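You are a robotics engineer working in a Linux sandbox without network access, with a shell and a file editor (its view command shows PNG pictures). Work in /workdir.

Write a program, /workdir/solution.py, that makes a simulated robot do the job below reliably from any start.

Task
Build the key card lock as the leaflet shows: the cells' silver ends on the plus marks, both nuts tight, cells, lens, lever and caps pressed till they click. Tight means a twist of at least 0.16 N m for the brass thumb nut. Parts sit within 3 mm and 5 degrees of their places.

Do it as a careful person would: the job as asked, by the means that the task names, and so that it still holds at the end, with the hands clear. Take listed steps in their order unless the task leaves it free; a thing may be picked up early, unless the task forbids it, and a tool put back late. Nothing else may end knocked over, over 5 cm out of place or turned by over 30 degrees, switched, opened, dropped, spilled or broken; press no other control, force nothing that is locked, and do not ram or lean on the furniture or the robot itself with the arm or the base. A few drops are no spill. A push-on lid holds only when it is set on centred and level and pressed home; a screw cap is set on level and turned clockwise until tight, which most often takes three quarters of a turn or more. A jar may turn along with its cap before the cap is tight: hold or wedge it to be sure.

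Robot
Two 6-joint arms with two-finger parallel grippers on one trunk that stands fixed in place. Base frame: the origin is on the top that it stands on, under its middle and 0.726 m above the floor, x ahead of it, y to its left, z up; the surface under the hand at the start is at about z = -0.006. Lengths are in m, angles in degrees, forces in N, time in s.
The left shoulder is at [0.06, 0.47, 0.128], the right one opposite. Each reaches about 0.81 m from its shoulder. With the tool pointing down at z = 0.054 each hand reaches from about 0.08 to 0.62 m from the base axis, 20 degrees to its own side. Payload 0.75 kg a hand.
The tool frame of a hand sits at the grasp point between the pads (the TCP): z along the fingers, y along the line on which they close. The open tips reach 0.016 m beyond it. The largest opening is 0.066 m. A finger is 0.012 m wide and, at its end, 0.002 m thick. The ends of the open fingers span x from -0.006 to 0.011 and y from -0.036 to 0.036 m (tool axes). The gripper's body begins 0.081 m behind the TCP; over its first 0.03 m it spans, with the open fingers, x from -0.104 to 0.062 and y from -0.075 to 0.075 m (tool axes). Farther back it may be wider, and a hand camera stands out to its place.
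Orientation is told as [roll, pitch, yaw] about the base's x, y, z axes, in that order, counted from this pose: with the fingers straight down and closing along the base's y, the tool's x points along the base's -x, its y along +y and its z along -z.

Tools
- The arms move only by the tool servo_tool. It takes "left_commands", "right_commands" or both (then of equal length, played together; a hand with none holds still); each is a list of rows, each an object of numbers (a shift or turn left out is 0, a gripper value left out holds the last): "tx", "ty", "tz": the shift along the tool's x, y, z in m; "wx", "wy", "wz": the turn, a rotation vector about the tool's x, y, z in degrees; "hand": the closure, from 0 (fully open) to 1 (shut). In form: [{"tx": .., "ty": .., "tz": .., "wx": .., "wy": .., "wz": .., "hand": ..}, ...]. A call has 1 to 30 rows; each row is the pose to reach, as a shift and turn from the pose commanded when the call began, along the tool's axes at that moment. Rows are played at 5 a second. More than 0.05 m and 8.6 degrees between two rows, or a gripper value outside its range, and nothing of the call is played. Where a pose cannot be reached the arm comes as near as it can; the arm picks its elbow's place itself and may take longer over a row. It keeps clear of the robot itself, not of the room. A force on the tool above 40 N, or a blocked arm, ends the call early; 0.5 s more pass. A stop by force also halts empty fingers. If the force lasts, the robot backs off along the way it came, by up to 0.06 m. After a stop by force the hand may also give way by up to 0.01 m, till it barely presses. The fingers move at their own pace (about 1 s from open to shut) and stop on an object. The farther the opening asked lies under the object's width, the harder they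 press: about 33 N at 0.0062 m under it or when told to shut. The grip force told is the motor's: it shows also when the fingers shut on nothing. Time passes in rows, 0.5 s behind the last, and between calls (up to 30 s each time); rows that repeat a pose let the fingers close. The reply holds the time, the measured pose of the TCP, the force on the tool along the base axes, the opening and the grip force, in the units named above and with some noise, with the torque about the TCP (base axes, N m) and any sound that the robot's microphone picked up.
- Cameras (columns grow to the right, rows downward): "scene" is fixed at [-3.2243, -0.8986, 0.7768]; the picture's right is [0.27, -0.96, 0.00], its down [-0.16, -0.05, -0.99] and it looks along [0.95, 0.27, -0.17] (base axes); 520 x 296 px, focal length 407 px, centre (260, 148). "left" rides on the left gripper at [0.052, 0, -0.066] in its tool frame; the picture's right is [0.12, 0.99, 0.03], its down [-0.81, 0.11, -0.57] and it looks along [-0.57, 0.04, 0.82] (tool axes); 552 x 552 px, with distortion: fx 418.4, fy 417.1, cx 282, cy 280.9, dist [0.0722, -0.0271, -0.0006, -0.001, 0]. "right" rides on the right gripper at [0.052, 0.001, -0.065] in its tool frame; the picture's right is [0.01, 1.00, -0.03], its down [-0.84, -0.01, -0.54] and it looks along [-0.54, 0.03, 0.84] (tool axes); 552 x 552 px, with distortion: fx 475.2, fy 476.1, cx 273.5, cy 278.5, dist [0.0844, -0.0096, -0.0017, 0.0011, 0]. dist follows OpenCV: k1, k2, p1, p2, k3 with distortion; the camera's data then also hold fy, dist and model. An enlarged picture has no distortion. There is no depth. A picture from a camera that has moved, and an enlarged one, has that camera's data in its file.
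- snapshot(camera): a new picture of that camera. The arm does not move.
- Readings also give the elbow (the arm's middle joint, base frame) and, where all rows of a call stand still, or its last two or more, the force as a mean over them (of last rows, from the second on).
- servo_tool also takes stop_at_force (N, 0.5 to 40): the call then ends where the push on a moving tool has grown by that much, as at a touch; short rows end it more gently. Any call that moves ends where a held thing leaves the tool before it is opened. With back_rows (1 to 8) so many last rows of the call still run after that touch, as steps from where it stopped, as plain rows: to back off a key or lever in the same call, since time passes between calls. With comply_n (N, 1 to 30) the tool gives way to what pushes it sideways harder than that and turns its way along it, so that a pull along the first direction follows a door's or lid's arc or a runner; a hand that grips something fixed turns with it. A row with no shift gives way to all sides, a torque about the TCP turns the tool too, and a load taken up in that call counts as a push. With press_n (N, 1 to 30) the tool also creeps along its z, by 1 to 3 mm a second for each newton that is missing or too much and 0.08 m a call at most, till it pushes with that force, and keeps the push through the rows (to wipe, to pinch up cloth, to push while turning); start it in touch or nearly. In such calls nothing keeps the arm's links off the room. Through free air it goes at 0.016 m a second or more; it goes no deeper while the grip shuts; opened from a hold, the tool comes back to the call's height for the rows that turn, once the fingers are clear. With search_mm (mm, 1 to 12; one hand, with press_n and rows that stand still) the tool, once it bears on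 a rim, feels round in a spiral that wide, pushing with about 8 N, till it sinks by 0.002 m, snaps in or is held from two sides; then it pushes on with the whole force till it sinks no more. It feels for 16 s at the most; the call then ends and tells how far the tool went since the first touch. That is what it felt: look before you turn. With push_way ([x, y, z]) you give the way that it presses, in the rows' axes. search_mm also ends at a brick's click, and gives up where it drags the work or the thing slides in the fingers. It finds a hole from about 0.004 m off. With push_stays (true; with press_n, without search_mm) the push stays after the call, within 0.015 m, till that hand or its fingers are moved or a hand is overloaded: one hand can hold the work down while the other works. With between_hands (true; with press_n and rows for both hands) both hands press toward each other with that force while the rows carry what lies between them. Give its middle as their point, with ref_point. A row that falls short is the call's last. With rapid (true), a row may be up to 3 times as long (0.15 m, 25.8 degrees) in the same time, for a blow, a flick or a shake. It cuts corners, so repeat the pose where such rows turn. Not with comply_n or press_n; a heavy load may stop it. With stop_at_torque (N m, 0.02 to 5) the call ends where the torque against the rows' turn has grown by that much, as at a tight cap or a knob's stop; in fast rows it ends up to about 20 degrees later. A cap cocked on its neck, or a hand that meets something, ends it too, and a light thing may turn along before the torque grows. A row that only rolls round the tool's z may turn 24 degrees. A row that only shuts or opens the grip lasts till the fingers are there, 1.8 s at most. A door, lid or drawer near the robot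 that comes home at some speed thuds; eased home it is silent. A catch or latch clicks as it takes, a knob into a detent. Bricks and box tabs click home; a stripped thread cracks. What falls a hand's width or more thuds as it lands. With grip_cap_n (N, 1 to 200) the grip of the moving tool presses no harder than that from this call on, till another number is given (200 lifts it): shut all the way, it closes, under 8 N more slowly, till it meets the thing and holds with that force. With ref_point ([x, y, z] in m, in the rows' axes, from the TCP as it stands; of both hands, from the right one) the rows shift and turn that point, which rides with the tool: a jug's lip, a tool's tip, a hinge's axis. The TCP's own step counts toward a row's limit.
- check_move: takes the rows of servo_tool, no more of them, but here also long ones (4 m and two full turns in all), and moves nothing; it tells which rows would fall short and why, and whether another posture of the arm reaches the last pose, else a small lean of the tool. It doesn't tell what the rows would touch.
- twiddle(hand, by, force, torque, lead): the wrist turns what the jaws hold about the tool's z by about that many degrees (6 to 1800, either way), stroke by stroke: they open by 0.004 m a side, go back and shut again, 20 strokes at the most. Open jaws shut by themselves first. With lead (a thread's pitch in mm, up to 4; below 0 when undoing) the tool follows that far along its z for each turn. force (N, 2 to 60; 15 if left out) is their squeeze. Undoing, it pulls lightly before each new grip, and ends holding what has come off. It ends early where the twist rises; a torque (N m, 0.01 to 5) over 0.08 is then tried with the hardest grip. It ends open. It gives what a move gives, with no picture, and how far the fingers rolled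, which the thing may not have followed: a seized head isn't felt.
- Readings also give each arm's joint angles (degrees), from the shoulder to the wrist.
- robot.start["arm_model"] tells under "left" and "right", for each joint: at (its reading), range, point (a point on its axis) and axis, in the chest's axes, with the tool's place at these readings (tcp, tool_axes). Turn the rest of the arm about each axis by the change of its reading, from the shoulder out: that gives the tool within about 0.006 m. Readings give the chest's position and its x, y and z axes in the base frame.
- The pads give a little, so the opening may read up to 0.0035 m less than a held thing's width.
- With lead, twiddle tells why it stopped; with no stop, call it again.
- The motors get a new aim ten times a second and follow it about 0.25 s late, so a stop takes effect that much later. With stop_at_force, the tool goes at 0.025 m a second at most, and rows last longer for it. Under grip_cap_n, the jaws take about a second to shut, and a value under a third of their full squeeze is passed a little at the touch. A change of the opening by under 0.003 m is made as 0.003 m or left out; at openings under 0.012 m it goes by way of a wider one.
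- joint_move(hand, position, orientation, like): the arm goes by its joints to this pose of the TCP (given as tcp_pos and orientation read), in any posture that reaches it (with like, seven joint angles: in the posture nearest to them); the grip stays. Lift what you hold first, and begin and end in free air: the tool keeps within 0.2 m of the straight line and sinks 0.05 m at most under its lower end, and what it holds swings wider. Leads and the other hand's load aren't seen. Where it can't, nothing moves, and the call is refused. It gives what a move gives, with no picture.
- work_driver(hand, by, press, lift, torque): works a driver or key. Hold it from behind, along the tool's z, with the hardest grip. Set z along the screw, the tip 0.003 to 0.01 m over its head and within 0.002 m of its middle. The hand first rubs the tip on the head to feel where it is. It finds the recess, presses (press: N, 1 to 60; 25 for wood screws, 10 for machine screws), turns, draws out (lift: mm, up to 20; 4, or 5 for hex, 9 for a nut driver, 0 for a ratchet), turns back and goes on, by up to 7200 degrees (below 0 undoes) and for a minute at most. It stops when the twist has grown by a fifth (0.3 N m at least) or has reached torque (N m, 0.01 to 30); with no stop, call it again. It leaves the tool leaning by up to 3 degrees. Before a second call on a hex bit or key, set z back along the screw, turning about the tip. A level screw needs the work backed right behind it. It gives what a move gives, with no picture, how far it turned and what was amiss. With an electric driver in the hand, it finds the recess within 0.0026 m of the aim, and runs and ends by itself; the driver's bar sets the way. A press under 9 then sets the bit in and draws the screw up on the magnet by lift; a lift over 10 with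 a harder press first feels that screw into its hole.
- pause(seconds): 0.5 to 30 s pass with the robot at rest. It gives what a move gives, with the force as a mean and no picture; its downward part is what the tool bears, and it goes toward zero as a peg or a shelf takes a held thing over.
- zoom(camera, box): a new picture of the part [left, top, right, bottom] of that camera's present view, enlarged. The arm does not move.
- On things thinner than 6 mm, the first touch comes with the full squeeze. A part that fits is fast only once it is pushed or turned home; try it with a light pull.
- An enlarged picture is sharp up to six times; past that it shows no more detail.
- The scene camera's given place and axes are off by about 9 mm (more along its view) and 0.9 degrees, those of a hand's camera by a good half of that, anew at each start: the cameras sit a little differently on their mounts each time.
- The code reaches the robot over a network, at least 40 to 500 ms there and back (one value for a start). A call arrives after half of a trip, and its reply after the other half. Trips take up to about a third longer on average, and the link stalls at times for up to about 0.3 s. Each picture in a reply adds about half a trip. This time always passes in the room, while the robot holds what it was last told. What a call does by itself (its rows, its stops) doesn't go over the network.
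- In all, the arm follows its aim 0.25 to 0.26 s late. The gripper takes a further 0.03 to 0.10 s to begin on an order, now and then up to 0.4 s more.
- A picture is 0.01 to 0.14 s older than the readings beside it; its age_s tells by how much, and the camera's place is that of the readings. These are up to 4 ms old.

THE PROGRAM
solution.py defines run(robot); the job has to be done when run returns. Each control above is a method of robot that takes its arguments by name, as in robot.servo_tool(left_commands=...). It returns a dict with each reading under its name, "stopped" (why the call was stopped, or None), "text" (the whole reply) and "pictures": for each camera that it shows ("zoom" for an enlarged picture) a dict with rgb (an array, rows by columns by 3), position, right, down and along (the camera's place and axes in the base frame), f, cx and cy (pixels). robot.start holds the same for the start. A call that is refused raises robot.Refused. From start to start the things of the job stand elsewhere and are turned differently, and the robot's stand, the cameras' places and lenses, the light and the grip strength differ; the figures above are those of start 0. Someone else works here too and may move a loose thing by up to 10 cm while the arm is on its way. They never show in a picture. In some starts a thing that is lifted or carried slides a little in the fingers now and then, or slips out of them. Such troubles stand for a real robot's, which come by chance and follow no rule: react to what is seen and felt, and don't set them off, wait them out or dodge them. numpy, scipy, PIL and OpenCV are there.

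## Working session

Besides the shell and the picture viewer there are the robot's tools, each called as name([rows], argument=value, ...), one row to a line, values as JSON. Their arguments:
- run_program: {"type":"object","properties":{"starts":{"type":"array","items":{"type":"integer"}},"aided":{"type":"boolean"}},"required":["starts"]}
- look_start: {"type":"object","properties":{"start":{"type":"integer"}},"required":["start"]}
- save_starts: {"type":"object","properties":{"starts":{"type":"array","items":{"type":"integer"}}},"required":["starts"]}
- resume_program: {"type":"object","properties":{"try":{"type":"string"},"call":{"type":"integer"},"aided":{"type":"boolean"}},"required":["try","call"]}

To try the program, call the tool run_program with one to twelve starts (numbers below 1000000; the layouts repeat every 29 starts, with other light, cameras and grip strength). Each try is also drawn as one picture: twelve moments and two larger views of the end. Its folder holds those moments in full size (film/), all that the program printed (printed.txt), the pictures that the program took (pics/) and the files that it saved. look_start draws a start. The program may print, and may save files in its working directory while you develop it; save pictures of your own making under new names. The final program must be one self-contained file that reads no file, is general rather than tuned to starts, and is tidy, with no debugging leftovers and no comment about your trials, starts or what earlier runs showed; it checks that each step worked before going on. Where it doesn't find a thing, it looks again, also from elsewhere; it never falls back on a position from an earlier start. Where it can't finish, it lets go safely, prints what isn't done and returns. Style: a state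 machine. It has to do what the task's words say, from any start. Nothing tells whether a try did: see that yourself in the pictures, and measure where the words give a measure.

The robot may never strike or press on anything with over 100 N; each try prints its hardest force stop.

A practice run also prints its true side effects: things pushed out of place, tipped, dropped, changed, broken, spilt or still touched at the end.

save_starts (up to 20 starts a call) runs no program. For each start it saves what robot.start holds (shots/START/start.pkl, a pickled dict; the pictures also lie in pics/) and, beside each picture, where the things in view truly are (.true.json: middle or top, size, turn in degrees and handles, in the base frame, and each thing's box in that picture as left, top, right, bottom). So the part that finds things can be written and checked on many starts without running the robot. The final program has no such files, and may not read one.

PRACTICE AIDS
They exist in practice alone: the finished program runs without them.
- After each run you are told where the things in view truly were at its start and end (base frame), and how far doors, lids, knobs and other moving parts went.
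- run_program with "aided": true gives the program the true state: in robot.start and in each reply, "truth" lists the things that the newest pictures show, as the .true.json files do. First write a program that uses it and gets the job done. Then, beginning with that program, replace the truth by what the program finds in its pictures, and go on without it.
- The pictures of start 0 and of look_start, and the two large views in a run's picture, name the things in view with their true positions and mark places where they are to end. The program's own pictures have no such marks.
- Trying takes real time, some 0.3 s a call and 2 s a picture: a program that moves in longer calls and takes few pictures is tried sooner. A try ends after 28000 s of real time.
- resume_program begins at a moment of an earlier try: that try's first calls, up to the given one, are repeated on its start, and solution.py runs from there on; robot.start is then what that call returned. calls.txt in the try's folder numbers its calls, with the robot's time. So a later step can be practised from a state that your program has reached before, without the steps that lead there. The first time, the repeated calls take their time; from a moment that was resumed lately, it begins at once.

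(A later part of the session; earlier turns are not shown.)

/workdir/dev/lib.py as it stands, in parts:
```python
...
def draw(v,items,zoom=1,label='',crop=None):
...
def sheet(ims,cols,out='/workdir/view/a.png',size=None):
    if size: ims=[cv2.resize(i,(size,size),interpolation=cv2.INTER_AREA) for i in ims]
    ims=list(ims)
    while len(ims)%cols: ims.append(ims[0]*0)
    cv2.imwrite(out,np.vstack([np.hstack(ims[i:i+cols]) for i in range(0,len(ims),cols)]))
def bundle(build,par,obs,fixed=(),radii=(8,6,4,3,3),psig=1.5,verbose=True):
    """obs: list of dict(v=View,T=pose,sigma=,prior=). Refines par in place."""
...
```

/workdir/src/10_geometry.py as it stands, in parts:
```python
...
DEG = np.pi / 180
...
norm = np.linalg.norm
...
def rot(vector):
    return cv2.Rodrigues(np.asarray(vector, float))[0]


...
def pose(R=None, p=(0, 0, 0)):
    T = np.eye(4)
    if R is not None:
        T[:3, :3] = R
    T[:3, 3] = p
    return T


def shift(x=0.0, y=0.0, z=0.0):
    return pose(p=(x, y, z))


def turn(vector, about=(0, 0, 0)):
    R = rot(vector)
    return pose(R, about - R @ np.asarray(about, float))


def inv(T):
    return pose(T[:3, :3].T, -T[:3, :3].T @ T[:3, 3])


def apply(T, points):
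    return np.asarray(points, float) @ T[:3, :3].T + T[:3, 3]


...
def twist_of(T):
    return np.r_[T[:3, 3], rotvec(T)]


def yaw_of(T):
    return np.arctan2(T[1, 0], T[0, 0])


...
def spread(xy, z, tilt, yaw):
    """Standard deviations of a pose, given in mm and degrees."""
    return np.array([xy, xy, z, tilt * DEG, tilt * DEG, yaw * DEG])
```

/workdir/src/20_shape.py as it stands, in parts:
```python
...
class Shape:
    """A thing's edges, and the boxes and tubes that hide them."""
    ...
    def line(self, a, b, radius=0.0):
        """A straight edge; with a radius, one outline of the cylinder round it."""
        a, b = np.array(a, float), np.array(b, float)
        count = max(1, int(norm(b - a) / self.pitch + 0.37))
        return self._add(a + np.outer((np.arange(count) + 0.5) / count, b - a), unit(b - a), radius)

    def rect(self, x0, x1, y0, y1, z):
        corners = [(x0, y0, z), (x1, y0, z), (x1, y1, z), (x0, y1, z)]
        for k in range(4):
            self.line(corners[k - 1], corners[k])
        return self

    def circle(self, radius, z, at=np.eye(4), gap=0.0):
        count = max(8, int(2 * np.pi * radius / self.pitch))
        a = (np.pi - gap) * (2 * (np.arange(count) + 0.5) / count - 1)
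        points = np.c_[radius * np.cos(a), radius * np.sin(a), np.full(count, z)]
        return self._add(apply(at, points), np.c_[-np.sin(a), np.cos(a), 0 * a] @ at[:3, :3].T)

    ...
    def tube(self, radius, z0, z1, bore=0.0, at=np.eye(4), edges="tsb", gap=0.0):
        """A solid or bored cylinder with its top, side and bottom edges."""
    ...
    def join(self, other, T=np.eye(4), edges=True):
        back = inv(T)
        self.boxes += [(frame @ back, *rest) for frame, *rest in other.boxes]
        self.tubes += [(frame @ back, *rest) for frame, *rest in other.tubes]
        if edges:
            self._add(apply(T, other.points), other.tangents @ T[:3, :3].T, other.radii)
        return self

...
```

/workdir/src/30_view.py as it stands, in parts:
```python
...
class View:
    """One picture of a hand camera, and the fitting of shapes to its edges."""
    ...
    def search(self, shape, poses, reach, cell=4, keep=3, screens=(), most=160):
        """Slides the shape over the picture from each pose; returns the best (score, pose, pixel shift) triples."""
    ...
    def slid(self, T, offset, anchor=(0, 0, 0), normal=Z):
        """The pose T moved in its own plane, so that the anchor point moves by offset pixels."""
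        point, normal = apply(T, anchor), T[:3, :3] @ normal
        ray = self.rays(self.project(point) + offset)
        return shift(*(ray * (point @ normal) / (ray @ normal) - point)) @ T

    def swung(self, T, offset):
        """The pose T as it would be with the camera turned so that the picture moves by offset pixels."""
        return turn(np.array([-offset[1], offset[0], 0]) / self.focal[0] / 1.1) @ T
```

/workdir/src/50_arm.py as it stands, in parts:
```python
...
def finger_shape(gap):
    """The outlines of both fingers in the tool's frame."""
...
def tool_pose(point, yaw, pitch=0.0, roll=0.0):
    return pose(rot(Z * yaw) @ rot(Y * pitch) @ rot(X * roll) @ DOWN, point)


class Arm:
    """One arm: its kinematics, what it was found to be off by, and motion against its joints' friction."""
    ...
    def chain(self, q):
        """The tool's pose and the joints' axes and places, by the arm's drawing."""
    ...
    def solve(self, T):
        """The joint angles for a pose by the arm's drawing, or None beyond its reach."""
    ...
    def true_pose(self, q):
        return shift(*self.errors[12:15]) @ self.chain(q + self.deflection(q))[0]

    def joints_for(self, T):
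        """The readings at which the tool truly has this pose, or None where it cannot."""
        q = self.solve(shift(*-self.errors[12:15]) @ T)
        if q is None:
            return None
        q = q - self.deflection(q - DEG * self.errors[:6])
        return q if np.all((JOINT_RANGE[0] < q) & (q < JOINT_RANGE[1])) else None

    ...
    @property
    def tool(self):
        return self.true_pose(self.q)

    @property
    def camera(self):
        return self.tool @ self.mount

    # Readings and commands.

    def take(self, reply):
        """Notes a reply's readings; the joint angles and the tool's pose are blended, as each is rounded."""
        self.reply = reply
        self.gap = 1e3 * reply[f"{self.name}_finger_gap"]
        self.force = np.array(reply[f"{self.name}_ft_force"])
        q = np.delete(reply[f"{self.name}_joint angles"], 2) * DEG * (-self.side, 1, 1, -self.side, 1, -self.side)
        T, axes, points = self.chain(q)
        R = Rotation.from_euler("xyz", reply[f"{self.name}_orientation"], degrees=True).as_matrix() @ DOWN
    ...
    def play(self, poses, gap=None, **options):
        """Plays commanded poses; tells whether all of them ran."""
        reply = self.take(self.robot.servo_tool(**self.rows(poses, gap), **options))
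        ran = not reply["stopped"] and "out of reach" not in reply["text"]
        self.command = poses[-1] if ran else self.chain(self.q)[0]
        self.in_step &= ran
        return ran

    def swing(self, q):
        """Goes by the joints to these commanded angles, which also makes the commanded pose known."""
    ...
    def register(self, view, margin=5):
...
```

View /workdir/runs/011_start23/film.png

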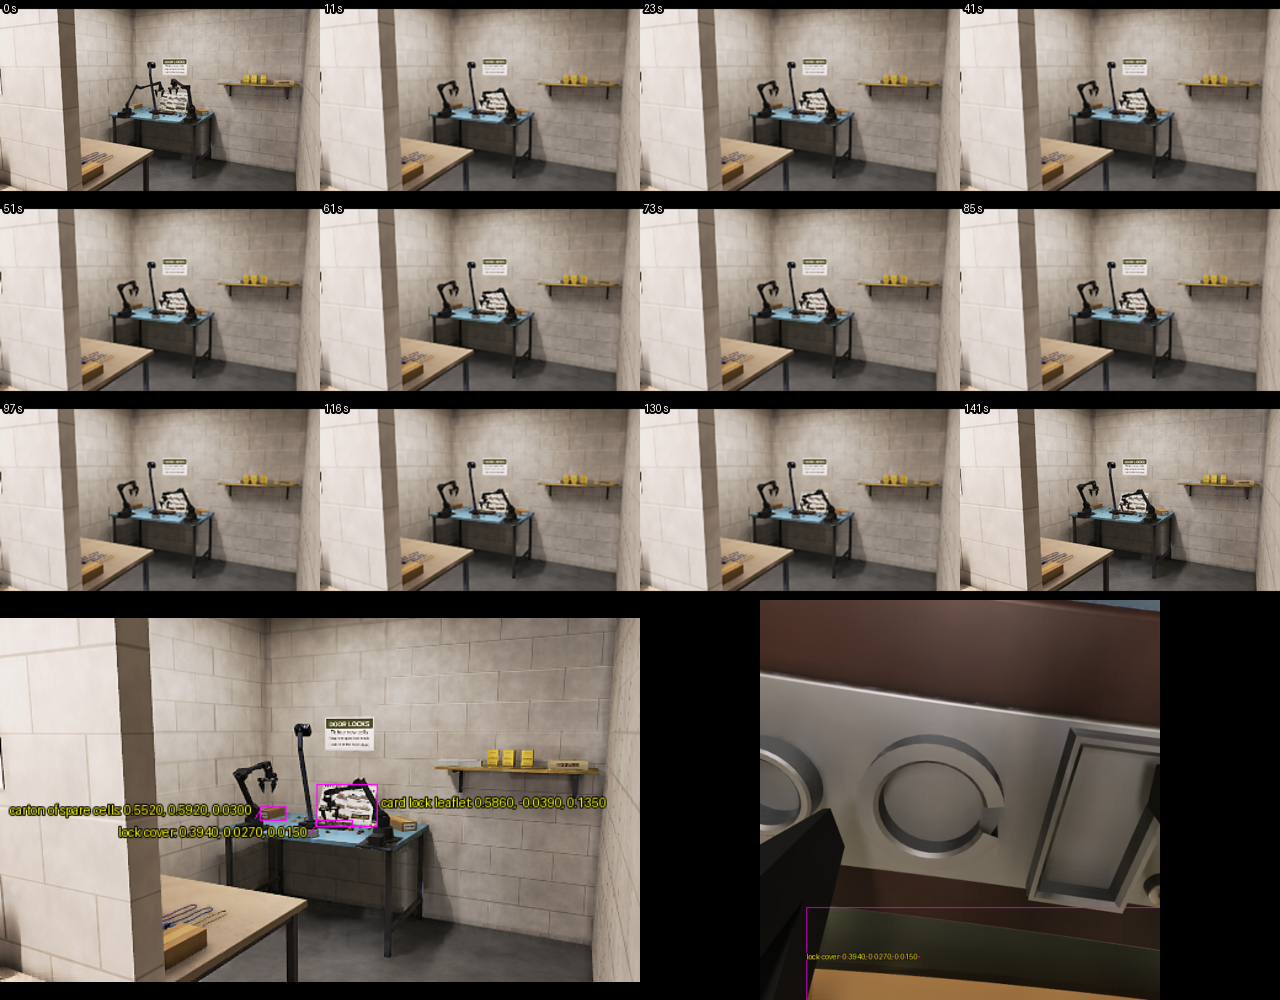

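```bash
cd /workdir; cp src/40_lock.py dev/old_lock.py; cat > src/40_lock.py <<'E'
# ---------------------------------------------------------------- the kit
# The lock's frame lies on the middle of its plate: x runs from the cells to the lever, z is up.
# A part's frame lies on its underside and has the lock's axes once the part is fitted.

TABLE_Z = -32.2
STUD_X, HUB_X, KEY_X, MOTOR_X, BOARD_X = 161.9, 82.25, 122.1, 40.4, -1.45
BAYS = [(x, y) for x in (-119.0, -61.2) for y in (16.0, -16.0)]


def bay_shape():
    """The print on the floor of a cell's bay; its plus mark is at +x."""
    s = Shape(2.0)
    for k in (-1, 1):
        s.line((-22.2, 5 * k, 2.3), (19.3, 5 * k, 2.3)).line((19.3, 5 * k, 2.3), (19.3, 2 * k, 2.3))
        s.line((19.3, 2 * k, 2.3), (22.1, 2 * k, 2.3))
        for j in (-1, 1):
            corner = (13.7 + 0.7 * j, 0.7 * k, 2.3)
            s.line(corner, (13.7 + 3.8 * j, 0.7 * k, 2.3)).line(corner, (13.7 + 0.7 * j, 3.8 * k, 2.3))
    for x, half in ((-22.2, 5), (8.1, 5), (22.1, 2)):
        s.line((x, -half, 2.3), (x, half, 2.3))
    return s


def body_shape():
    """The block with the bare lock plate on it."""
    s = Shape(3.0).box(-195.2, 195.2, -47.4, 47.4, TABLE_Z, -3.5).box(-171.4, 171.4, -25.75, 25.75, -3.5, 0, "t")
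    s.box(-147.8, -32.4, -26, 26, 0, 2.3, "")
    for x0, x1 in ((-147.8, -145.2), (-92.7, -87.5), (-35.0, -32.4)):
        s.box(x0, x1, -26, 26, 0, 12.5, "t")
    for x in (-147.8, -32.4):
        s.line((x, -26, 0), (x, 26, 0))
    for (x, y), dx, dy in itertools.product(BAYS, (-17.9, 17.9), (-8.8, 8.8)):
        s.box(x + dx - 2.9, x + dx + 2.9, y + dy - 1.2, y + dy + 1.2, 2.3, 8.7, "ts")
    s.pitch = 2.0
    for k in (-1, 1):
        s.tube(6, 0, 23.4, at=shift(k * STUD_X)).tube(3, 23.4, 38.2, at=shift(k * STUD_X), edges="ts")
        s.circle(4.9, -1.9, shift(k * 187.4))
        peg = shift(BOARD_X + k * 19, 17)
        s.tube(4.2, 0, 3.7, at=peg).tube(2, 3.7, 9.2, at=peg, edges="ts")
    s.box(BOARD_X - 19.9, BOARD_X + 19.9, -21, -15, 0, 3.7)
    x0, x1, y = MOTOR_X - 13, MOTOR_X + 13, 24
    for inset, z in ((0, 0), (0, 6), (1.4, 6), (2.6, 4.75), (2.6, 0)):
        s.rect(x0 + inset, x1 - inset, inset - y, y - inset, z)
        if inset and z:
            for wall in ((x0, x0 + inset, -y, y), (x1 - inset, x1, -y, y), (x0, x1, -y, inset - y), (x0, x1, y - inset, y)):
                s.box(*wall, 0, z, "")
    for x, radius, bore, top, gap in ((HUB_X, 17.9, 12.85, 5.9, 0.3), (KEY_X, 11.9, 8.9, 7.8, 0)):
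        at = shift(x)
        s.tube(radius, 0, top, bore + 1, at, gap=gap).tube(radius, 0, top - 1, bore, at, "")
        s.circle(bore + 1, top, at, gap).circle(bore, top - 1, at, gap).circle(bore, 0, at, gap)
    return s


E
cat > src/60_calibration.py <<'E'
# ---------------------------------------------------------------- calibration

class Calibration:
    """Finds both arms' errors, the lock's pose and the kit's size from sightings of the lock and the fingers."""

    ARM_MEAN = np.r_[np.zeros(15), -0.6, -0.5]
    ARM_SPREAD = np.r_[1, 1, 1, 2.5, 2.5, 2.5, 4, 4, 4, 0.6, 0.6, 0.6, 1, 1, 1, 0.5, 0.5]

    def __init__(self, arms, lock):
        self.arms = arms
        self.mean = np.r_[self.ARM_MEAN, self.ARM_MEAN, lock[:3, 3], yaw_of(lock), 1.0]
        self.spread = np.r_[self.ARM_SPREAD, self.ARM_SPREAD, 50, 50, 10, 0.2, 0.05]
        self.values = self.mean.copy()
        self.sightings = []
        self.use(self.values)

    def use(self, values):
        self.arms[0].errors, self.arms[1].errors = values[:17], values[17:34]
        self.lock, self.scale = pose(rot(Z * values[37]), values[34:37]), values[38]

    def add(self, arm, fit, q=None):
        """Adds a sighting of the lock's nominal shape from the joint angles q, or without them one of the fingers."""
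        covariance = np.linalg.inv(fit.information / 4 + 1e-4 * np.eye(6))
        if q is not None:
            lever = adjoint(inv(fit.T))
            covariance += lever @ np.diag(spread(0.3, 0.3, 0.12, 0.12) ** 2) @ lever.T
        self.sightings.append((arm, q, fit.T, np.linalg.cholesky(np.linalg.inv(covariance)).T))
        self.refine()

    def miss(self, arm, q, seen, weight):
        if q is None:
            return weight @ twist_of(inv(arm.mount @ seen))
        T = inv(arm.true_pose(q) @ arm.mount) @ self.lock
        T[:3, 3] /= self.scale
        return weight @ twist_of(inv(seen) @ T)

    def refine(self):
        A, b = np.eye(len(self.values)), (self.mean - self.values) / self.spread
        misses = [self.miss(*sighting) for sighting in self.sightings]
        for sighting, miss in zip(self.sightings, misses):
            J, first = np.zeros((6, len(b))), 17 * self.arms.index(sighting[0])
            for k in itertools.chain(range(first, first + 17), range(34, 39)):
                self.use(self.values + 1e-3 * self.spread * (np.arange(len(b)) == k))
                J[:, k] = 1e3 * (self.miss(*sighting) - miss)
            trust = 1 if sighting is self.sightings[-1] else 1 / (1 + miss @ miss / 40)
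            A, b = A + trust * J.T @ J, b - trust * J.T @ miss
        self.values = self.values + self.spread * np.linalg.solve(A, b)
        self.use(self.values)


E
python - <<'E'
s=open('/workdir/src/10_geometry.py').read()
s=s.replace('''def yaw_of(T):''','''def adjoint(T):
    """Carries a small shift and turn from the frame T into the frame that T is given in."""
    R = T[:3, :3]
    return np.block([[R, np.cross(T[:3, 3], R.T).T], [0 * R, R]])


def yaw_of(T):''')
open('/workdir/src/10_geometry.py','w').write(s)
s=open('/workdir/src/50_arm.py').read()
s=s.replace('''    # Readings and commands.
''','''    def gaze(self, point, distance, yaw, pitch=0.0, roll=0.0):
        """The tool's pose from which the camera has the point in its picture, just clear of the fingers."""
        T = tool_pose(point, yaw, pitch, roll)
        return T @ shift(*-apply(self.mount, (0, -0.12 * distance, distance)))

    def bearing(self, point):
        return np.arctan2(point[1] - self.shoulder[1], point[0] - self.shoulder[0])

    # Readings and commands.
''')
open('/workdir/src/50_arm.py','w').write(s)
E
cat > solution.py <<'E'
exec(open('/workdir/dev/lib.py').read())
cv2.setNumThreads(1)
def run(robot):
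    t0=time.time(); log=[]; out=open('log.txt','w')
    def P(*a): print(*a,file=out,flush=True)
    A=[Arm(robot,h) for h in('left','right')]; S=body_shape()
    for x,y in BAYS: S.join(bay_shape(),shift(x,y))
    def park(a): a.swing(a.solve(tool_pose((230,a.side*450,250),0)))
    def look(a,tag,margin=5):
        r=robot.snapshot(camera=a.name); v=View(r['pictures'][a.name]); v.q,v.gap=a.q,a.gap; a.register(v,margin)
        p=dict(r['pictures'][a.name]); p['rgb']=cv2.imencode('.png',v.rgb)[1]
        log.append(dict(tag=tag,h=a.name,q=a.q,gap=a.gap,pic=p,truth=r.get('truth'),qs=[b.q for b in A])); return v
    def go(a,T):
        q=a.joints_for(T)
        if q is None: return False
        try: return a.swing(q-np.array([0,1,.4,0,0,0])*DEG)
        except robot.Refused as e: P('refused',e); return False
    for a in A: park(a)
    cal=None
    for a in A:
        s=a.side
        go(a,a.gaze((270,20,0),440,0,22*DEG,-s*24*DEG)); v=look(a,'over',25); t=time.process_time()
        c=[]
        for z in (5,25,45):
            c+=v.search(S,[inv(v.camera)@pose(rot(Z*y*DEG),(270,20,z)) for y in range(-126,-53,3)],200,8,4,most=400)
        fs=sorted((v.fit(S,v.slid(T,o),spread(20,20,4,5),16) for _,T,o in c),key=lambda f:-f.score); f=fs[0]
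        B=v.camera@f.T; P(a.name,'over',np.array([f.score for f in fs]),B[:3,3],time.process_time()-t)
        if cal is None: cal=Calibration(A,pose(rot(Z*yaw_of(B)),[*B[:2,3],26]))
        cal.add(a,f,a.q); cal.refine(); log[-1]['fit']=vars(f)
        for x,d,yaw,pitch,roll in ((110,230,0,10,0),(120,170,-75,0,0),(90,200,-130,25,0),(80,160,-20,25,-20),(110,190,60,5,-15),(120,150,10,-10,10),(50,140,-30,0,0)):
            for dx in (0,30,60):
                if go(a,a.gaze(apply(cal.lock,(-s*(x+dx),0,10)),d+25,s*yaw*DEG,pitch*DEG,s*roll*DEG)): break
            else: P('none'); continue
            v=look(a,'cal',20); T=inv(v.camera)@cal.lock; T[:3,3]/=cal.scale
            c=v.search(S,[shift(0,0,z)@turn(Z*y*DEG)@T for y in(-2,0,2) for z in (-8,0,8)],60,4,3,most=300)
            f=max((v.fit(S,v.swung(T,o),spread(10,10,3,3),10) for _,T,o in c),key=lambda f:f.score)
            P('cal %.2f'%f.score,twist_of(T@inv(f.T))/spread(1,1,1,1),cal.scale); log[-1]['fit']=vars(f)
            if f.score>.3: cal.add(a,f,a.q)
        go(a,a.gaze((550,20,90),480,-s*22*DEG,-25*DEG,0)); look(a,'leaflet')
        for box in ([100,100,452,452],):
            r=robot.zoom(camera=a.name,box=box); cv2.imwrite(f'leaf_{a.name}.png',np.asarray(r['pictures']['zoom']['rgb'],'u1')[::-1,::-1,::-1])
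        for x,d,yaw,pitch in ((0,330,0,0),(110,190,-40,0),(60,170,0,-10)):
            if go(a,a.gaze(apply(cal.lock,(-s*x,140,0)),d,s*yaw*DEG,pitch*DEG,-s*12*DEG)): look(a,'cover')
        for r,angs,pitch,d in ((500,(-100,-78,-55,-30,-8,14),5,380),(260,(25,-15,-60,-100),28,340)):
            for b in angs:
                b=s*b*DEG
                if go(a,a.gaze(a.shoulder*(1,1,0)+r*np.array([np.cos(b),np.sin(b),0]),d,b,pitch*DEG)): look(a,'survey')
                else: P('no survey',r,b)
        for gap in (45,18):
            a.play([a.command],gap); v=look(a,'fingers'); v.blocked[:]=0; F=finger_shape(a.gap); T=inv(a.given_mount)
            c=v.search(F,[shift(0,0,z)@T for z in (-6,-3,0,3,6)],50,4,4)
            f=max((v.fit(F,shift(*(o/v.focal*85))@T,spread(4,4,1,1),10) for _,T,o in c),key=lambda f:f.score)
            P('fing %.2f'%f.score,twist_of(inv(a.given_mount)@inv(f.T))/spread(1,1,1,1),a.errors[6:12]); log[-1]['fit']=vars(f); cal.add(a,f)
        a.play([a.command],66); park(a)
    cal.refine(); P(cal.values[:17],'\n',cal.values[17:34],'\n',cal.values[34:],cal.scale); P(np.array([norm(cal.miss(*s)) for s in cal.sightings]))
    if os.getcwd().endswith('start23'):
        l,r=A; go(l,l.gaze((250,-100,230),330,-90*DEG,-50*DEG))
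        for yaw in (0,90): go(r,tool_pose((250,-100,150),yaw*DEG)); look(l,'grip')
    pickle.dump((log,cal.values,{k:v for k,v in robot.start.items()}),open('log.pkl','wb')); print(int(time.time()-t0),int(time.process_time()))
E
```

```text
(no output)
```

run_program(starts=[0,23,28], aided=true)

```text
start 0: the program ran to its end; ended at 98 s after 104 calls; force stops 0; side effects: none; picture: runs/012_start0/film.png
truly, at the start (base frame, m): lock motor middle [0.414, 0.246, 0.002], turned 148.0 degrees; spring ring middle [0.463, 0.242, -0.001], turned -95.0 degrees; lock cover middle [0.403, 0.037, 0.01], turned -109.0 degrees; orange lock cell middle [0.485, 0.451, 0.0], turned -90.0 degrees; orange lock cell middle [0.289, 0.31, 0.0], turned 93.0 degrees; door lever middle [0.388, -0.19, 0.004], turned 177.0 degrees; card lock leaflet middle [0.6, 0.074, 0.122], turned -100.0 degrees
truly, at the end (base frame, m): circuit board middle [0.184, 0.354, 0.001], turned 96.0 degrees; key cylinder middle [0.107, 0.228, 0.004], turned -103.0 degrees; lock cover middle [0.403, 0.037, 0.01], turned -109.0 degrees; orange lock cell middle [0.103, 0.32, 0.0], turned 65.0 degrees; orange lock cell middle [0.331, -0.395, 0.0], turned 26.0 degrees; reader lens middle [0.471, -0.304, 0.0], turned -5.0 degrees; carton of blank cards middle [0.496, -0.49, 0.023], turned -115.0 degrees; carton of spare cells middle [0.539, 0.577, 0.022], turned -117.0 degrees
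121 9

start 23: the program ran to its end; ended at 127 s after 101 calls; force stops 0; side effects: none; picture: runs/012_start23/film.png
truly, at the start (base frame, m): lock motor middle [0.514, -0.3, 0.007], turned -111.0 degrees; lock cover middle [0.394, 0.027, 0.015], turned -91.0 degrees; orange lock cell middle [0.579, 0.306, 0.005], turned -2.0 degrees; orange lock cell middle [0.37, 0.23, 0.005], turned 21.0 degrees; brass thumb nut middle [0.389, -0.208, 0.005], turned -26.0 degrees; door lever middle [0.392, -0.287, 0.009], turned -176.0 degrees; card lock leaflet middle [0.586, -0.039, 0.135], turned -91.0 degrees
truly, at the end (base frame, m): lock motor middle [0.514, -0.3, 0.007], turned -111.0 degrees; lever hub middle [0.125, -0.069, 0.007], turned 93.0 degrees; spring ring middle [0.207, -0.441, 0.004], turned -11.0 degrees; square spindle middle [0.269, -0.181, 0.027], turned -20.0 degrees; key cylinder middle [0.412, -0.36, 0.009], turned 98.0 degrees; lock cover middle [0.394, 0.027, 0.015], turned -91.0 degrees; brass thumb nut middle [0.389, -0.208, 0.005], turned -26.0 degrees; reader lens middle [0.236, -0.268, 0.004], turned 101.0 degrees; door lever middle [0.392, -0.287, 0.009], turned -176.0 degrees; lever cap middle [0.175, -0.271, 0.004], turned -44.0 degrees; wooden spindle holder middle [0.269, -0.181, 0.009], turned -127.0 degrees; card lock leaflet middle [0.586, -0.039, 0.135], turned -91.0 degrees
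133 9

start 28: the program ran to its end; ended at 89 s after 96 calls; force stops 0; side effects: none; picture: runs/012_start28/film.png
truly, at the start (base frame, m): circuit board middle [0.558, 0.296, -0.001], turned -161.0 degrees; reader coil middle [0.324, 0.257, -0.003], turned 145.0 degrees; lock cover middle [0.396, 0.091, 0.008], turned -102.0 degrees; orange lock cell middle [0.319, 0.424, -0.002], turned -136.0 degrees; orange lock cell middle [0.384, 0.353, -0.002], turned -102.0 degrees; door lever middle [0.307, -0.165, 0.003], turned -97.0 degrees; card lock leaflet middle [0.547, -0.012, 0.123], turned -104.0 degrees; carton of spare cells middle [0.575, 0.506, 0.022], turned -101.0 degrees
truly, at the end (base frame, m): lock cover middle [0.396, 0.091, 0.008], turned -102.0 degrees; keyhole cap middle [0.253, -0.315, -0.003], turned 119.0 degrees; carton of blank cards middle [0.414, -0.478, 0.022], turned -145.0 degrees; carton of spare cells middle [0.575, 0.506, 0.022], turned -101.0 degrees
108 9
```

```bash
cd /workdir; cat runs/012_start{0,23}/log.txt; tail -5 runs/012_start28/log.txt
```

```text
left over [0.64 0.64 0.64 0.64 0.64 0.64 0.64 0.64 0.64 0.64 0.64 0.64] [300.6   55.63 -28.21] 1.6554338050000001
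cal 0.70 [-2.5  -8.43 -6.9   1.28  1.26  0.28] 0.9164739926235971
cal 0.73 [ 3.18 -5.04 -3.55 -0.4  -0.65 -0.48] 0.9211733921066494
cal 0.69 [ 3.16  3.33  0.49  0.07 -0.25 -0.09] 0.93576421865716
cal 0.69 [ 2.53  2.2  -0.85 -0.04 -0.52  0.13] 0.9291668239239158
cal 0.73 [ 0.16 -2.62 -0.28 -0.34 -0.07 -0.17] 0.9355894667566542
cal 0.76 [-1.33 -1.09 -0.24 -0.19  0.23  0.03] 0.935479074941205
cal 0.78 [-0.16 -1.35 -0.23 -0.54 -0.11 -0.05] 0.935241420366506
fing 0.86 [ 0.69  0.41 -6.32 -0.88 -1.64  1.42] [ -4.22   1.76 -15.3   -0.81  -0.12   0.41]
fing 0.90 [ -4.69   1.82 -14.72  -1.05   0.21  -0.14] [-2.26  1.2  -9.13 -0.66 -0.32  0.32]
right over [0.69 0.68 0.67 0.67 0.67 0.67 0.67 0.65 0.32 0.32 0.31 0.26] [271.49  97.62   7.83] 1.8143028170000006
cal 0.74 [ 3.48  0.07 -2.7  -0.31 -0.02  0.19] 0.9269676242894292
cal 0.73 [-7.01  4.42  1.53 -0.1   0.69  0.43] 0.9280443997430929
cal 0.74 [-4.02  3.71  0.96 -0.03  0.6  -0.27] 0.9293394997851457
cal 0.81 [-0.67  2.22 -1.01  0.25 -0.05  0.22] 0.9292795177073956
cal 0.79 [-1.8   0.07 -0.73  0.31  0.3   0.16] 0.931025475964795
cal 0.77 [-0.1  -1.17 -0.79 -0.09  0.1   0.03] 0.9314217981696398
cal 0.80 [ 0.57 -0.72 -0.26 -0.16 -0.22 -0.13] 0.9317822580405581
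fing 0.82 [ 0.99  1.54 -1.97 -0.43 -2.64  1.92] [ -5.33   3.14 -10.13  -0.27  -0.13   0.15]
fing 0.91 [ -4.73   3.22 -11.92  -0.72  -0.47   0.24] [-2.21  2.87 -4.79  0.1  -0.99  0.73]
[  1.05  -0.16  -0.1   -2.41   2.48   5.68  -4.68   2.15 -13.98  -0.73   0.28  -0.22   0.18  -0.39   0.26  -0.46  -0.46] 
 [ 1.82  0.1  -0.09 -3.74 -0.21  1.96 -5.54  3.58 -8.81 -0.11  0.08 -0.24 -0.17  0.39 -0.25 -0.21 -0.24] 
 [281.41  54.71  25.32  -1.68   0.93] 0.930183057317798
[ 2.79  1.85  1.2   1.01  1.61  1.52  1.86  1.55 16.07  1.36  2.63  2.47  0.95  1.24  2.06  0.67  1.96  1.49 18.95  3.16]
left over [0.58 0.58 0.58 0.58 0.58 0.56 0.37 0.36 0.33 0.33 0.3  0.29] [337.63  25.81   0.46] 1.7271196640000002
cal 0.63 [-3.14  3.02  2.48  0.93  1.47 -0.23] 0.9497851833117523
cal 0.61 [ 2.88  0.32 -0.09  0.27 -0.41 -0.11] 0.9311422400822954
cal 0.58 [ 0.97  2.47  0.09  0.22 -0.23 -0.16] 0.930915180243534
cal 0.65 [ 1.36 -0.69  1.27 -0.3   0.09  0.03] 0.9288235915804296
cal 0.63 [ 0.07 -0.58  0.09 -0.05  0.11 -0.22] 0.9264476910338357
cal 0.65 [-1.91  1.13 -0.47  0.38  0.65  0.3 ] 0.9264648281891378
cal 0.68 [ 1.45 -0.17  0.   -0.19 -0.43  0.  ] 0.9271356728871287
fing 0.95 [ 0.26  0.14 -2.82  0.2   0.25 -0.22] [ 0.76 -0.13 -1.42  0.31 -0.06 -0.04]
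fing 0.91 [ 0.35 -0.5  -1.45 -0.05  0.27 -0.29] [ 0.59  0.16 -2.62  0.28  0.05 -0.18]
right over [0.69 0.69 0.69 0.69 0.69 0.69 0.69 0.69 0.69 0.59 0.37 0.32] [286.52  43.64  34.38] 1.8434170589999992
cal 0.75 [-1.84 -1.06 -3.53 -1.82  0.05  1.02] 0.9299259707948794
cal 0.74 [ 9.75  1.51  0.28 -0.18 -0.08  0.28] 0.9315431284947839
cal 0.73 [ 0.73 -1.53 -1.18  0.09  0.25  0.55] 0.932358412740527
cal 0.80 [ 0.38 -1.5  -0.38 -0.09 -0.14 -0.02] 0.9327106843092918
cal 0.76 [-2.94  0.67 -0.91  0.39  0.48  0.37] 0.9331405380900821
cal 0.75 [-1.69 -1.65  0.49 -0.33  0.2   0.1 ] 0.9335008930742067
cal 0.77 [ 0.88 -0.61 -0.07 -0.43 -0.05 -0.  ] 0.932603668606556
no survey 260 -0.4363323129985824
no survey 260 0.2617993877991494
no survey 260 1.0471975511965976
no survey 260 1.7453292519943295
fing 0.47 [-2.53 -4.3   8.   -0.79  0.38  0.37] [-4.63 -2.99 18.66 -0.11  0.63  0.44]
fing 0.45 [-6.25 -2.24 13.03  0.32  0.56 -0.36] [-5.84 -4.31 17.7  -0.33  1.39 -0.79]
[ 1.73  0.36 -0.62 -3.33  3.1   0.51  0.59  0.3  -2.81  0.32  0.07 -0.16  0.22  0.12  0.56 -0.85 -0.51] 
 [ 1.74  0.43 -0.3  -3.18 -0.84 -0.15 -5.56 -3.43 18.96 -0.15  0.93  0.15 -0.2  -0.12 -0.62 -0.86 -1.14] 
 [296.64  36.37  31.86  -1.64   0.93] 0.9324554911708253
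[ 1.61  1.41  1.27  1.77  2.33  1.08  2.06  1.6   0.49  1.12  2.89  2.07  1.24  1.36  1.39  2.3   2.18  2.17 11.07  2.87]
fing 0.89 [ -2.67  -1.74 -13.41  -0.65  -0.13   0.05] [-0.28 -1.97 -7.1   0.42 -0.56  0.56]
[-1.22  0.22 -0.17  1.07 -2.12 -3.9  -3.35 -0.3   8.27 -0.25  0.24 -0.2  -0.06 -0.73 -0.29 -0.58 -0.35] 
 [  0.22  -0.2   -0.32  -2.18   1.8   -0.03  -3.47  -1.07 -11.32   0.16   0.47  -0.32   0.06   0.73   0.32   0.03  -0.12] 
 [247.29  55.6   23.75  -1.83   0.93] 0.9312687585257718
[ 2.96  1.46  1.78  1.12  1.06  1.5   0.8   1.57  0.37  0.52  1.99  1.79  2.25  2.34  1.92  1.22  2.59  0.62 18.87  2.81]
```

```bash
cd /workdir; cat >> dev/lib.py <<'E'
class _R: pass
def loadrun(d):
    log,vals,start=pickle.load(open(f'{d}/log.pkl','rb')); r=_R(); r.start=start
    A={h:Arm(r,h) for h in('left','right')}; cal=Calibration(list(A.values()),pose(rot(Z*vals[37]),vals[34:37])); cal.values=vals; cal.use(vals)
    def view(e,margin=5):
        v=View({**e['pic'],'rgb':cv2.imdecode(e['pic']['rgb'],1)}); v.q,v.gap=e['q'],e['gap']; A[e['h']].register(v,margin); return v
    return log,A,cal,view
E
cd dev; python - <<'E'
from lib import *
log,A,cal,view=loadrun('/workdir/runs/012_start23')
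sheet([draw(view(e),[],1,e['tag']) for e in log if e['tag'] in('grip','leaflet')]+[draw(view(e),[],1,e['tag']) for e in log if e['tag'] in('cover',)][1::3],3,size=460)
E
```

```text
(no output)
```

View /workdir/view/a.png

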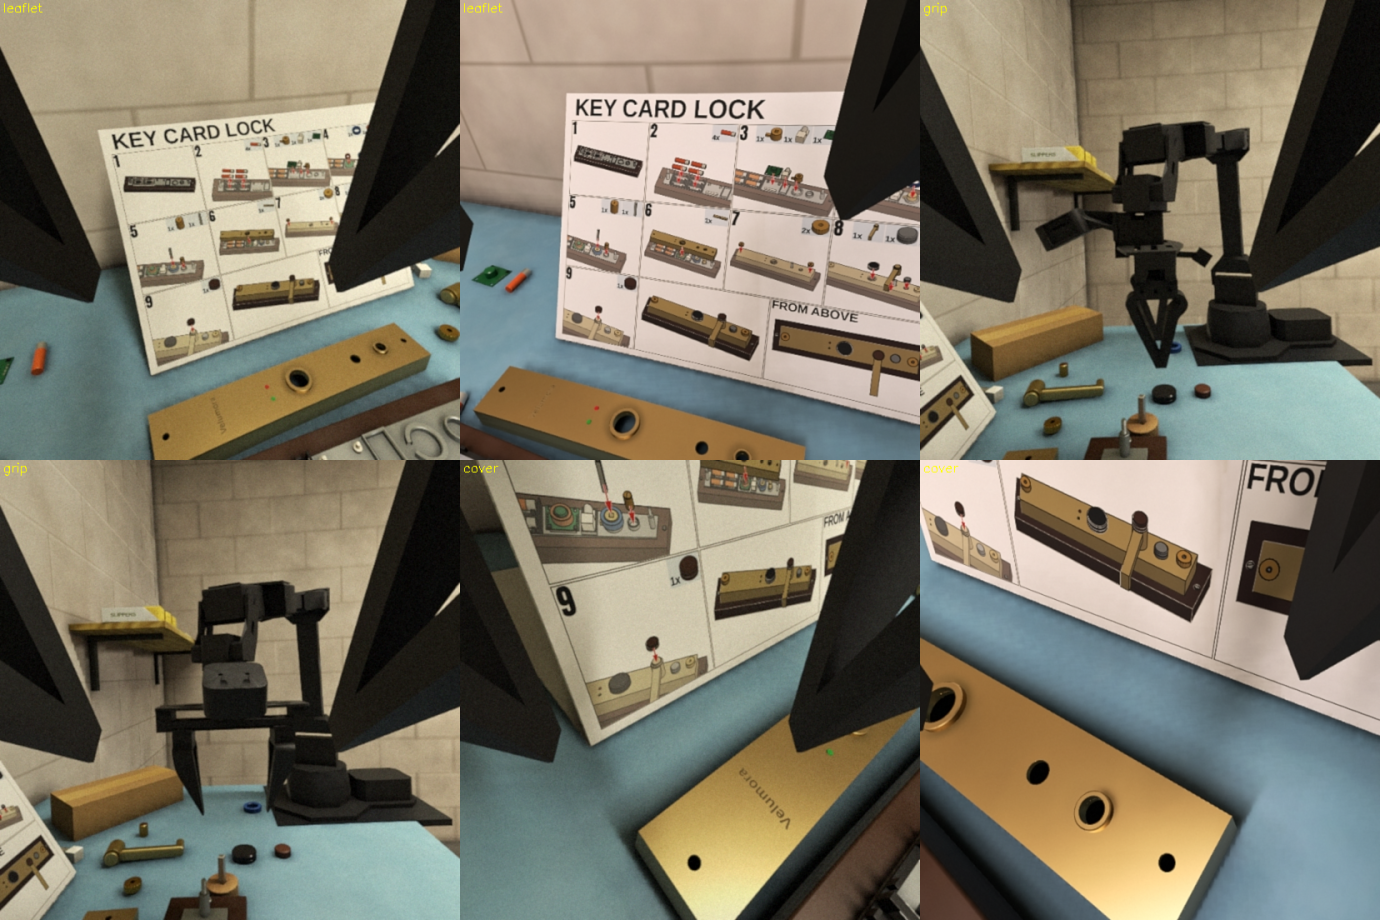

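View /workdir/runs/012_start0/leaf_left.png

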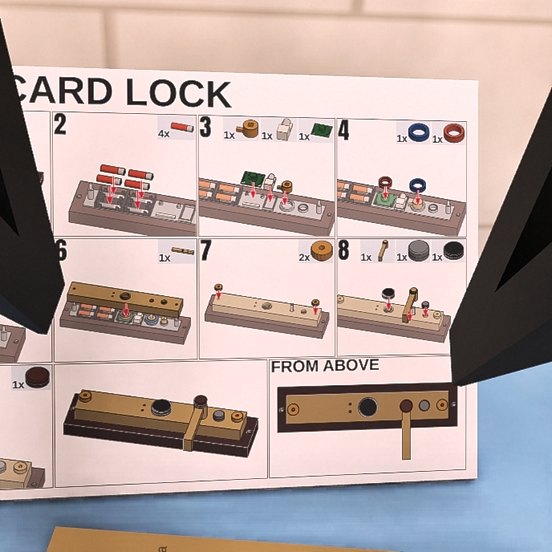

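```bash
cd /workdir/dev; python - <<'E'
from lib import *
log,A,cal,view=loadrun('/workdir/runs/012_start0')
sheet([draw(view(e),[],1,e['tag']) for e in log if e['tag'] in('survey',)],5,size=300)
for s in range(0,40,3):
    r=type('r',(),{})(); r.start=pickle.load(open(f'/workdir/shots/{s}/start.pkl','rb')); print([Arm(r,h).given_mount[:3,3] for h in('left','right')], r.start['pictures']['left']['rgb'].shape)
E
```

```text
[array([ 51.8 ,  -1.52, -66.33]), array([ 50.41,   1.11, -65.59])] (552, 552, 3)
[array([ 50.49,  -8.5 , -62.89]), array([ 50.88,   5.6 , -64.9 ])] (552, 552, 3)
[array([ 51.92,   1.15, -67.82]), array([ 49.14,   2.28, -68.22])] (552, 552, 3)
[array([ 51.75,  -0.52, -65.58]), array([ 51.8 ,   0.01, -67.96])] (552, 552, 3)
[array([ 49.8 ,  -5.17, -63.95]), array([ 50.79,  -0.49, -65.26])] (552, 552, 3)
[array([ 50.74,  -0.12, -68.88]), array([ 47.85,  -2.4 , -65.32])] (552, 552, 3)
[array([ 52.73, -10.34, -65.27]), array([ 42.04,   6.05, -63.02])] (552, 552, 3)
[array([ 46.7 ,  -7.75, -63.51]), array([ 42.32,  -3.76, -64.72])] (552, 552, 3)
[array([ 45.92,   1.71, -64.53]), array([ 47.94,  -3.53, -67.1 ])] (552, 552, 3)
[array([ 51.47,  -0.37, -64.87]), array([ 46.72,  -0.13, -65.54])] (552, 552, 3)
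[array([ 53.3 ,  -1.96, -65.98]), array([ 53.54,  -1.29, -69.59])] (552, 552, 3)
[array([ 54.55,   1.16, -65.81]), array([ 52.25,  -3.25, -68.32])] (552, 552, 3)
[array([ 44.85,  -2.18, -65.86]), array([ 53.  ,   7.11, -68.98])] (552, 552, 3)
[array([ 51.14,  -9.57, -69.23]), array([ 51.47,   2.07, -67.25])] (552, 552, 3)
```

View /workdir/view/a.png

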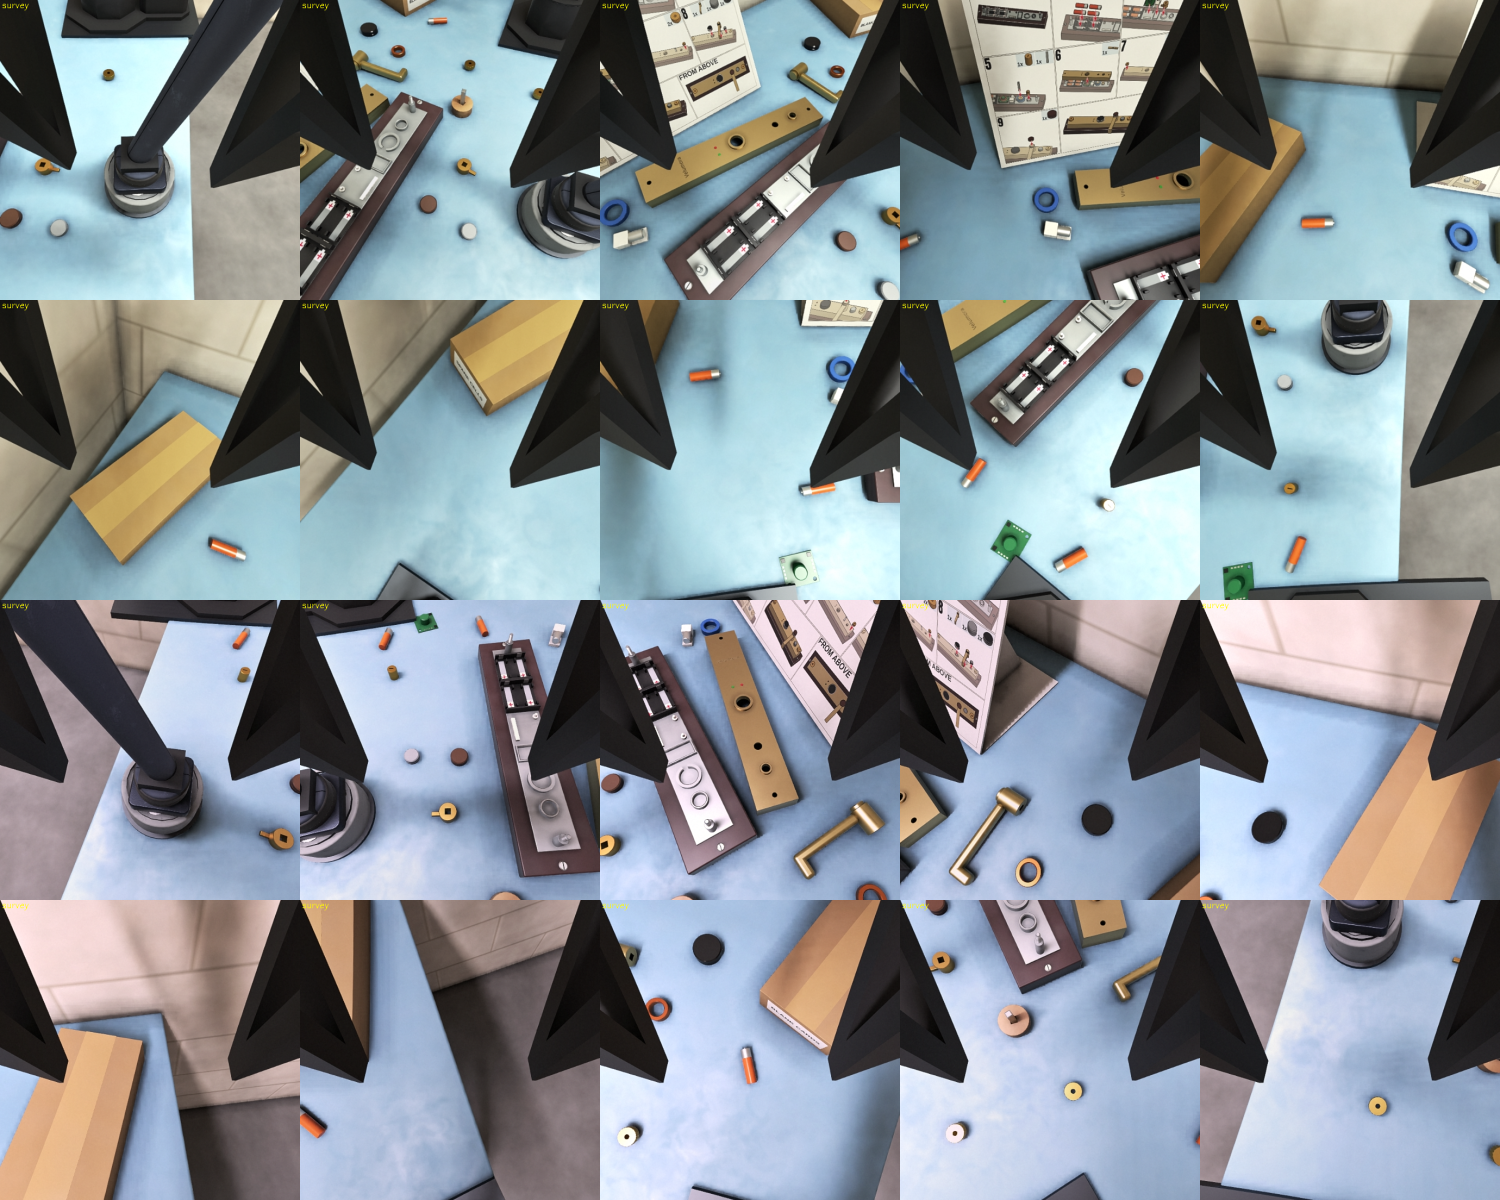

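```bash
cd /workdir/dev; cat > fit_cover.py <<'E'
from lib import *
from types import SimpleNamespace as NS
def cover(p):
    s=Shape(3.).box(-p.l,p.l,-p.w,p.w,0,p.h); s.pitch=1.2
    for k in(-1,1): s.circle(p.hr,p.h,shift(k*p.sx)); s.circle(p.er,p.h+p.ez,shift(p.ex,k*p.ey))
    s.circle(p.sr,p.h,shift(p.ux))
    s.tube(p.lr,p.h,p.lh-p.lc,p.lb,shift(p.lx)).tube(p.lr-p.lc,p.h,p.lh,p.lb,shift(p.lx),'t').circle(p.lb,p.lh,shift(p.lx))
    s.tube(p.kr,p.h,p.kh-p.lc,p.kb,shift(p.kx)).tube(p.kr-p.lc,p.h,p.kh,p.kb,shift(p.kx),'t').circle(p.kb,p.kh,shift(p.kx))
    return s
par=dict(l=176.6,w=30,h=29,hr=3.6,sx=161.9,er=2.2,ez=.3,ex=-36,ey=8,sr=6.5,ux=82.2,lr=17,lh=34.7,lb=12,lx=-1.4,lc=1,kr=9,kh=34.7,kb=6,kx=122)
build=lambda p:cover(NS(**p)); S=build(par); obs=[]
for s in (0,23,28):
    log,A,cal,view=loadrun(f'/workdir/runs/012_start{s}')
    t=[t for e in log for t in e['truth'] if t['name']=='lock cover'][0]
    W=pose(rot(Z*t['yaw']*DEG),np.array([*t['centre'][:2],t['foot_top_z'][0]])*1e3)
    for e in log:
        if e['tag'] not in('cover',): continue
        v=view(e,15); T=inv(v.camera)@W; T[:3,3]/=cal.scale
        c=v.search(S,[shift(0,0,z)@T@turn(Z*y*DEG) for y in(-2,0,2) for z in (-8,0,8)],40,4,4,most=300)
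        if not c: continue
        f=max((v.fit(S,v.swung(T,o),spread(10,10,1,3),10) for _,T,o in c),key=lambda f:f.score)
        obs.append(dict(v=v,T=f.T,sigma=spread(10,10,1,3),k=cal.scale,W=W,cal=cal))
bundle(build,par,obs,('l','lc'),radii=(10,8,8,6,6,4,4,3,3))
for o in obs:
    T=o['T'].copy(); T[:3,3]*=o['k']; print('%.2f'%o['score'],twist_of(inv(o['W'])@o['v'].camera@T)/spread(1,1,1,1),(o['v'].camera@T)[2,3]-o['cal'].lock[2,3]-TABLE_Z*o['k'])
sheet([draw(o['v'],[(build(par),o['T'])]) for o in obs[1:3]+obs[10:11]],3)
E
python fit_cover.py
```

```text
score 0.697 l=176.60, w=30.12, h=29.40?, hr=3.35, sx=162.55, er=2.43?, ez=-0.34?, ex=-36.17?, ey=7.96?, sr=6.21, ux=82.40, lr=16.03, lh=34.29?, lb=11.68, lx=-1.77?, lc=1.00, kr=9.15, kh=34.37?, kb=6.29, kx=122.35
0.71 [ 0.82 -2.47  1.13  0.31  0.41  0.69] -0.23583839663039186
0.90 [ 1.47 -2.48  0.57  0.13  0.17  0.73] -0.7974134866496243
0.68 [ 1.59 -3.56  1.12  0.1   0.03  0.52] -0.24260805963712784
0.74 [-0.32 -3.21  0.46 -0.01  0.18  0.7 ] -0.907120921162381
0.74 [-0.99 -4.95  0.53 -1.35  0.23  0.64] -0.8325739363363667
0.65 [-0.77 -3.83  0.74 -0.14  0.48  0.92] -0.6194080643553335
0.57 [-1.75  0.57  2.32  0.73  0.53  0.53] -1.5123557159249046
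0.89 [-0.3  -1.17  3.02 -0.11  0.01  0.64] -0.8101024051870169
0.56 [-0.33 -1.44  2.39  0.37  0.48  0.46] -1.4464517820081753
0.75 [-1.24 -0.83  1.34  0.21  0.2   0.28] -2.493586886590826
0.77 [-2.17 -2.05  1.82 -0.2   0.26  0.37] -2.012630148132125
0.64 [-1.38 -2.28  1.72 -0.04  0.17  0.67] -2.1114667501790834
0.62 [ 3.64  4.48  1.26  0.88  0.72 -0.35] -0.4965202773631283
0.68 [ 4.66  3.36  0.61  0.26  0.34 -0.46] -1.1511271964719576
0.64 [ 4.24  2.87  0.61  0.18  0.11 -0.62] -1.1465218735987257
0.65 [ 1.96  3.53  1.8   0.37  0.51 -0.3 ] 0.040539458026660924
0.63 [ 0.77  4.44  1.84  1.45  0.17 -0.53] 0.07776881293050408
0.71 [ 1.96  4.06  2.71 -0.03  0.22 -0.59] 0.9537200253366116
```

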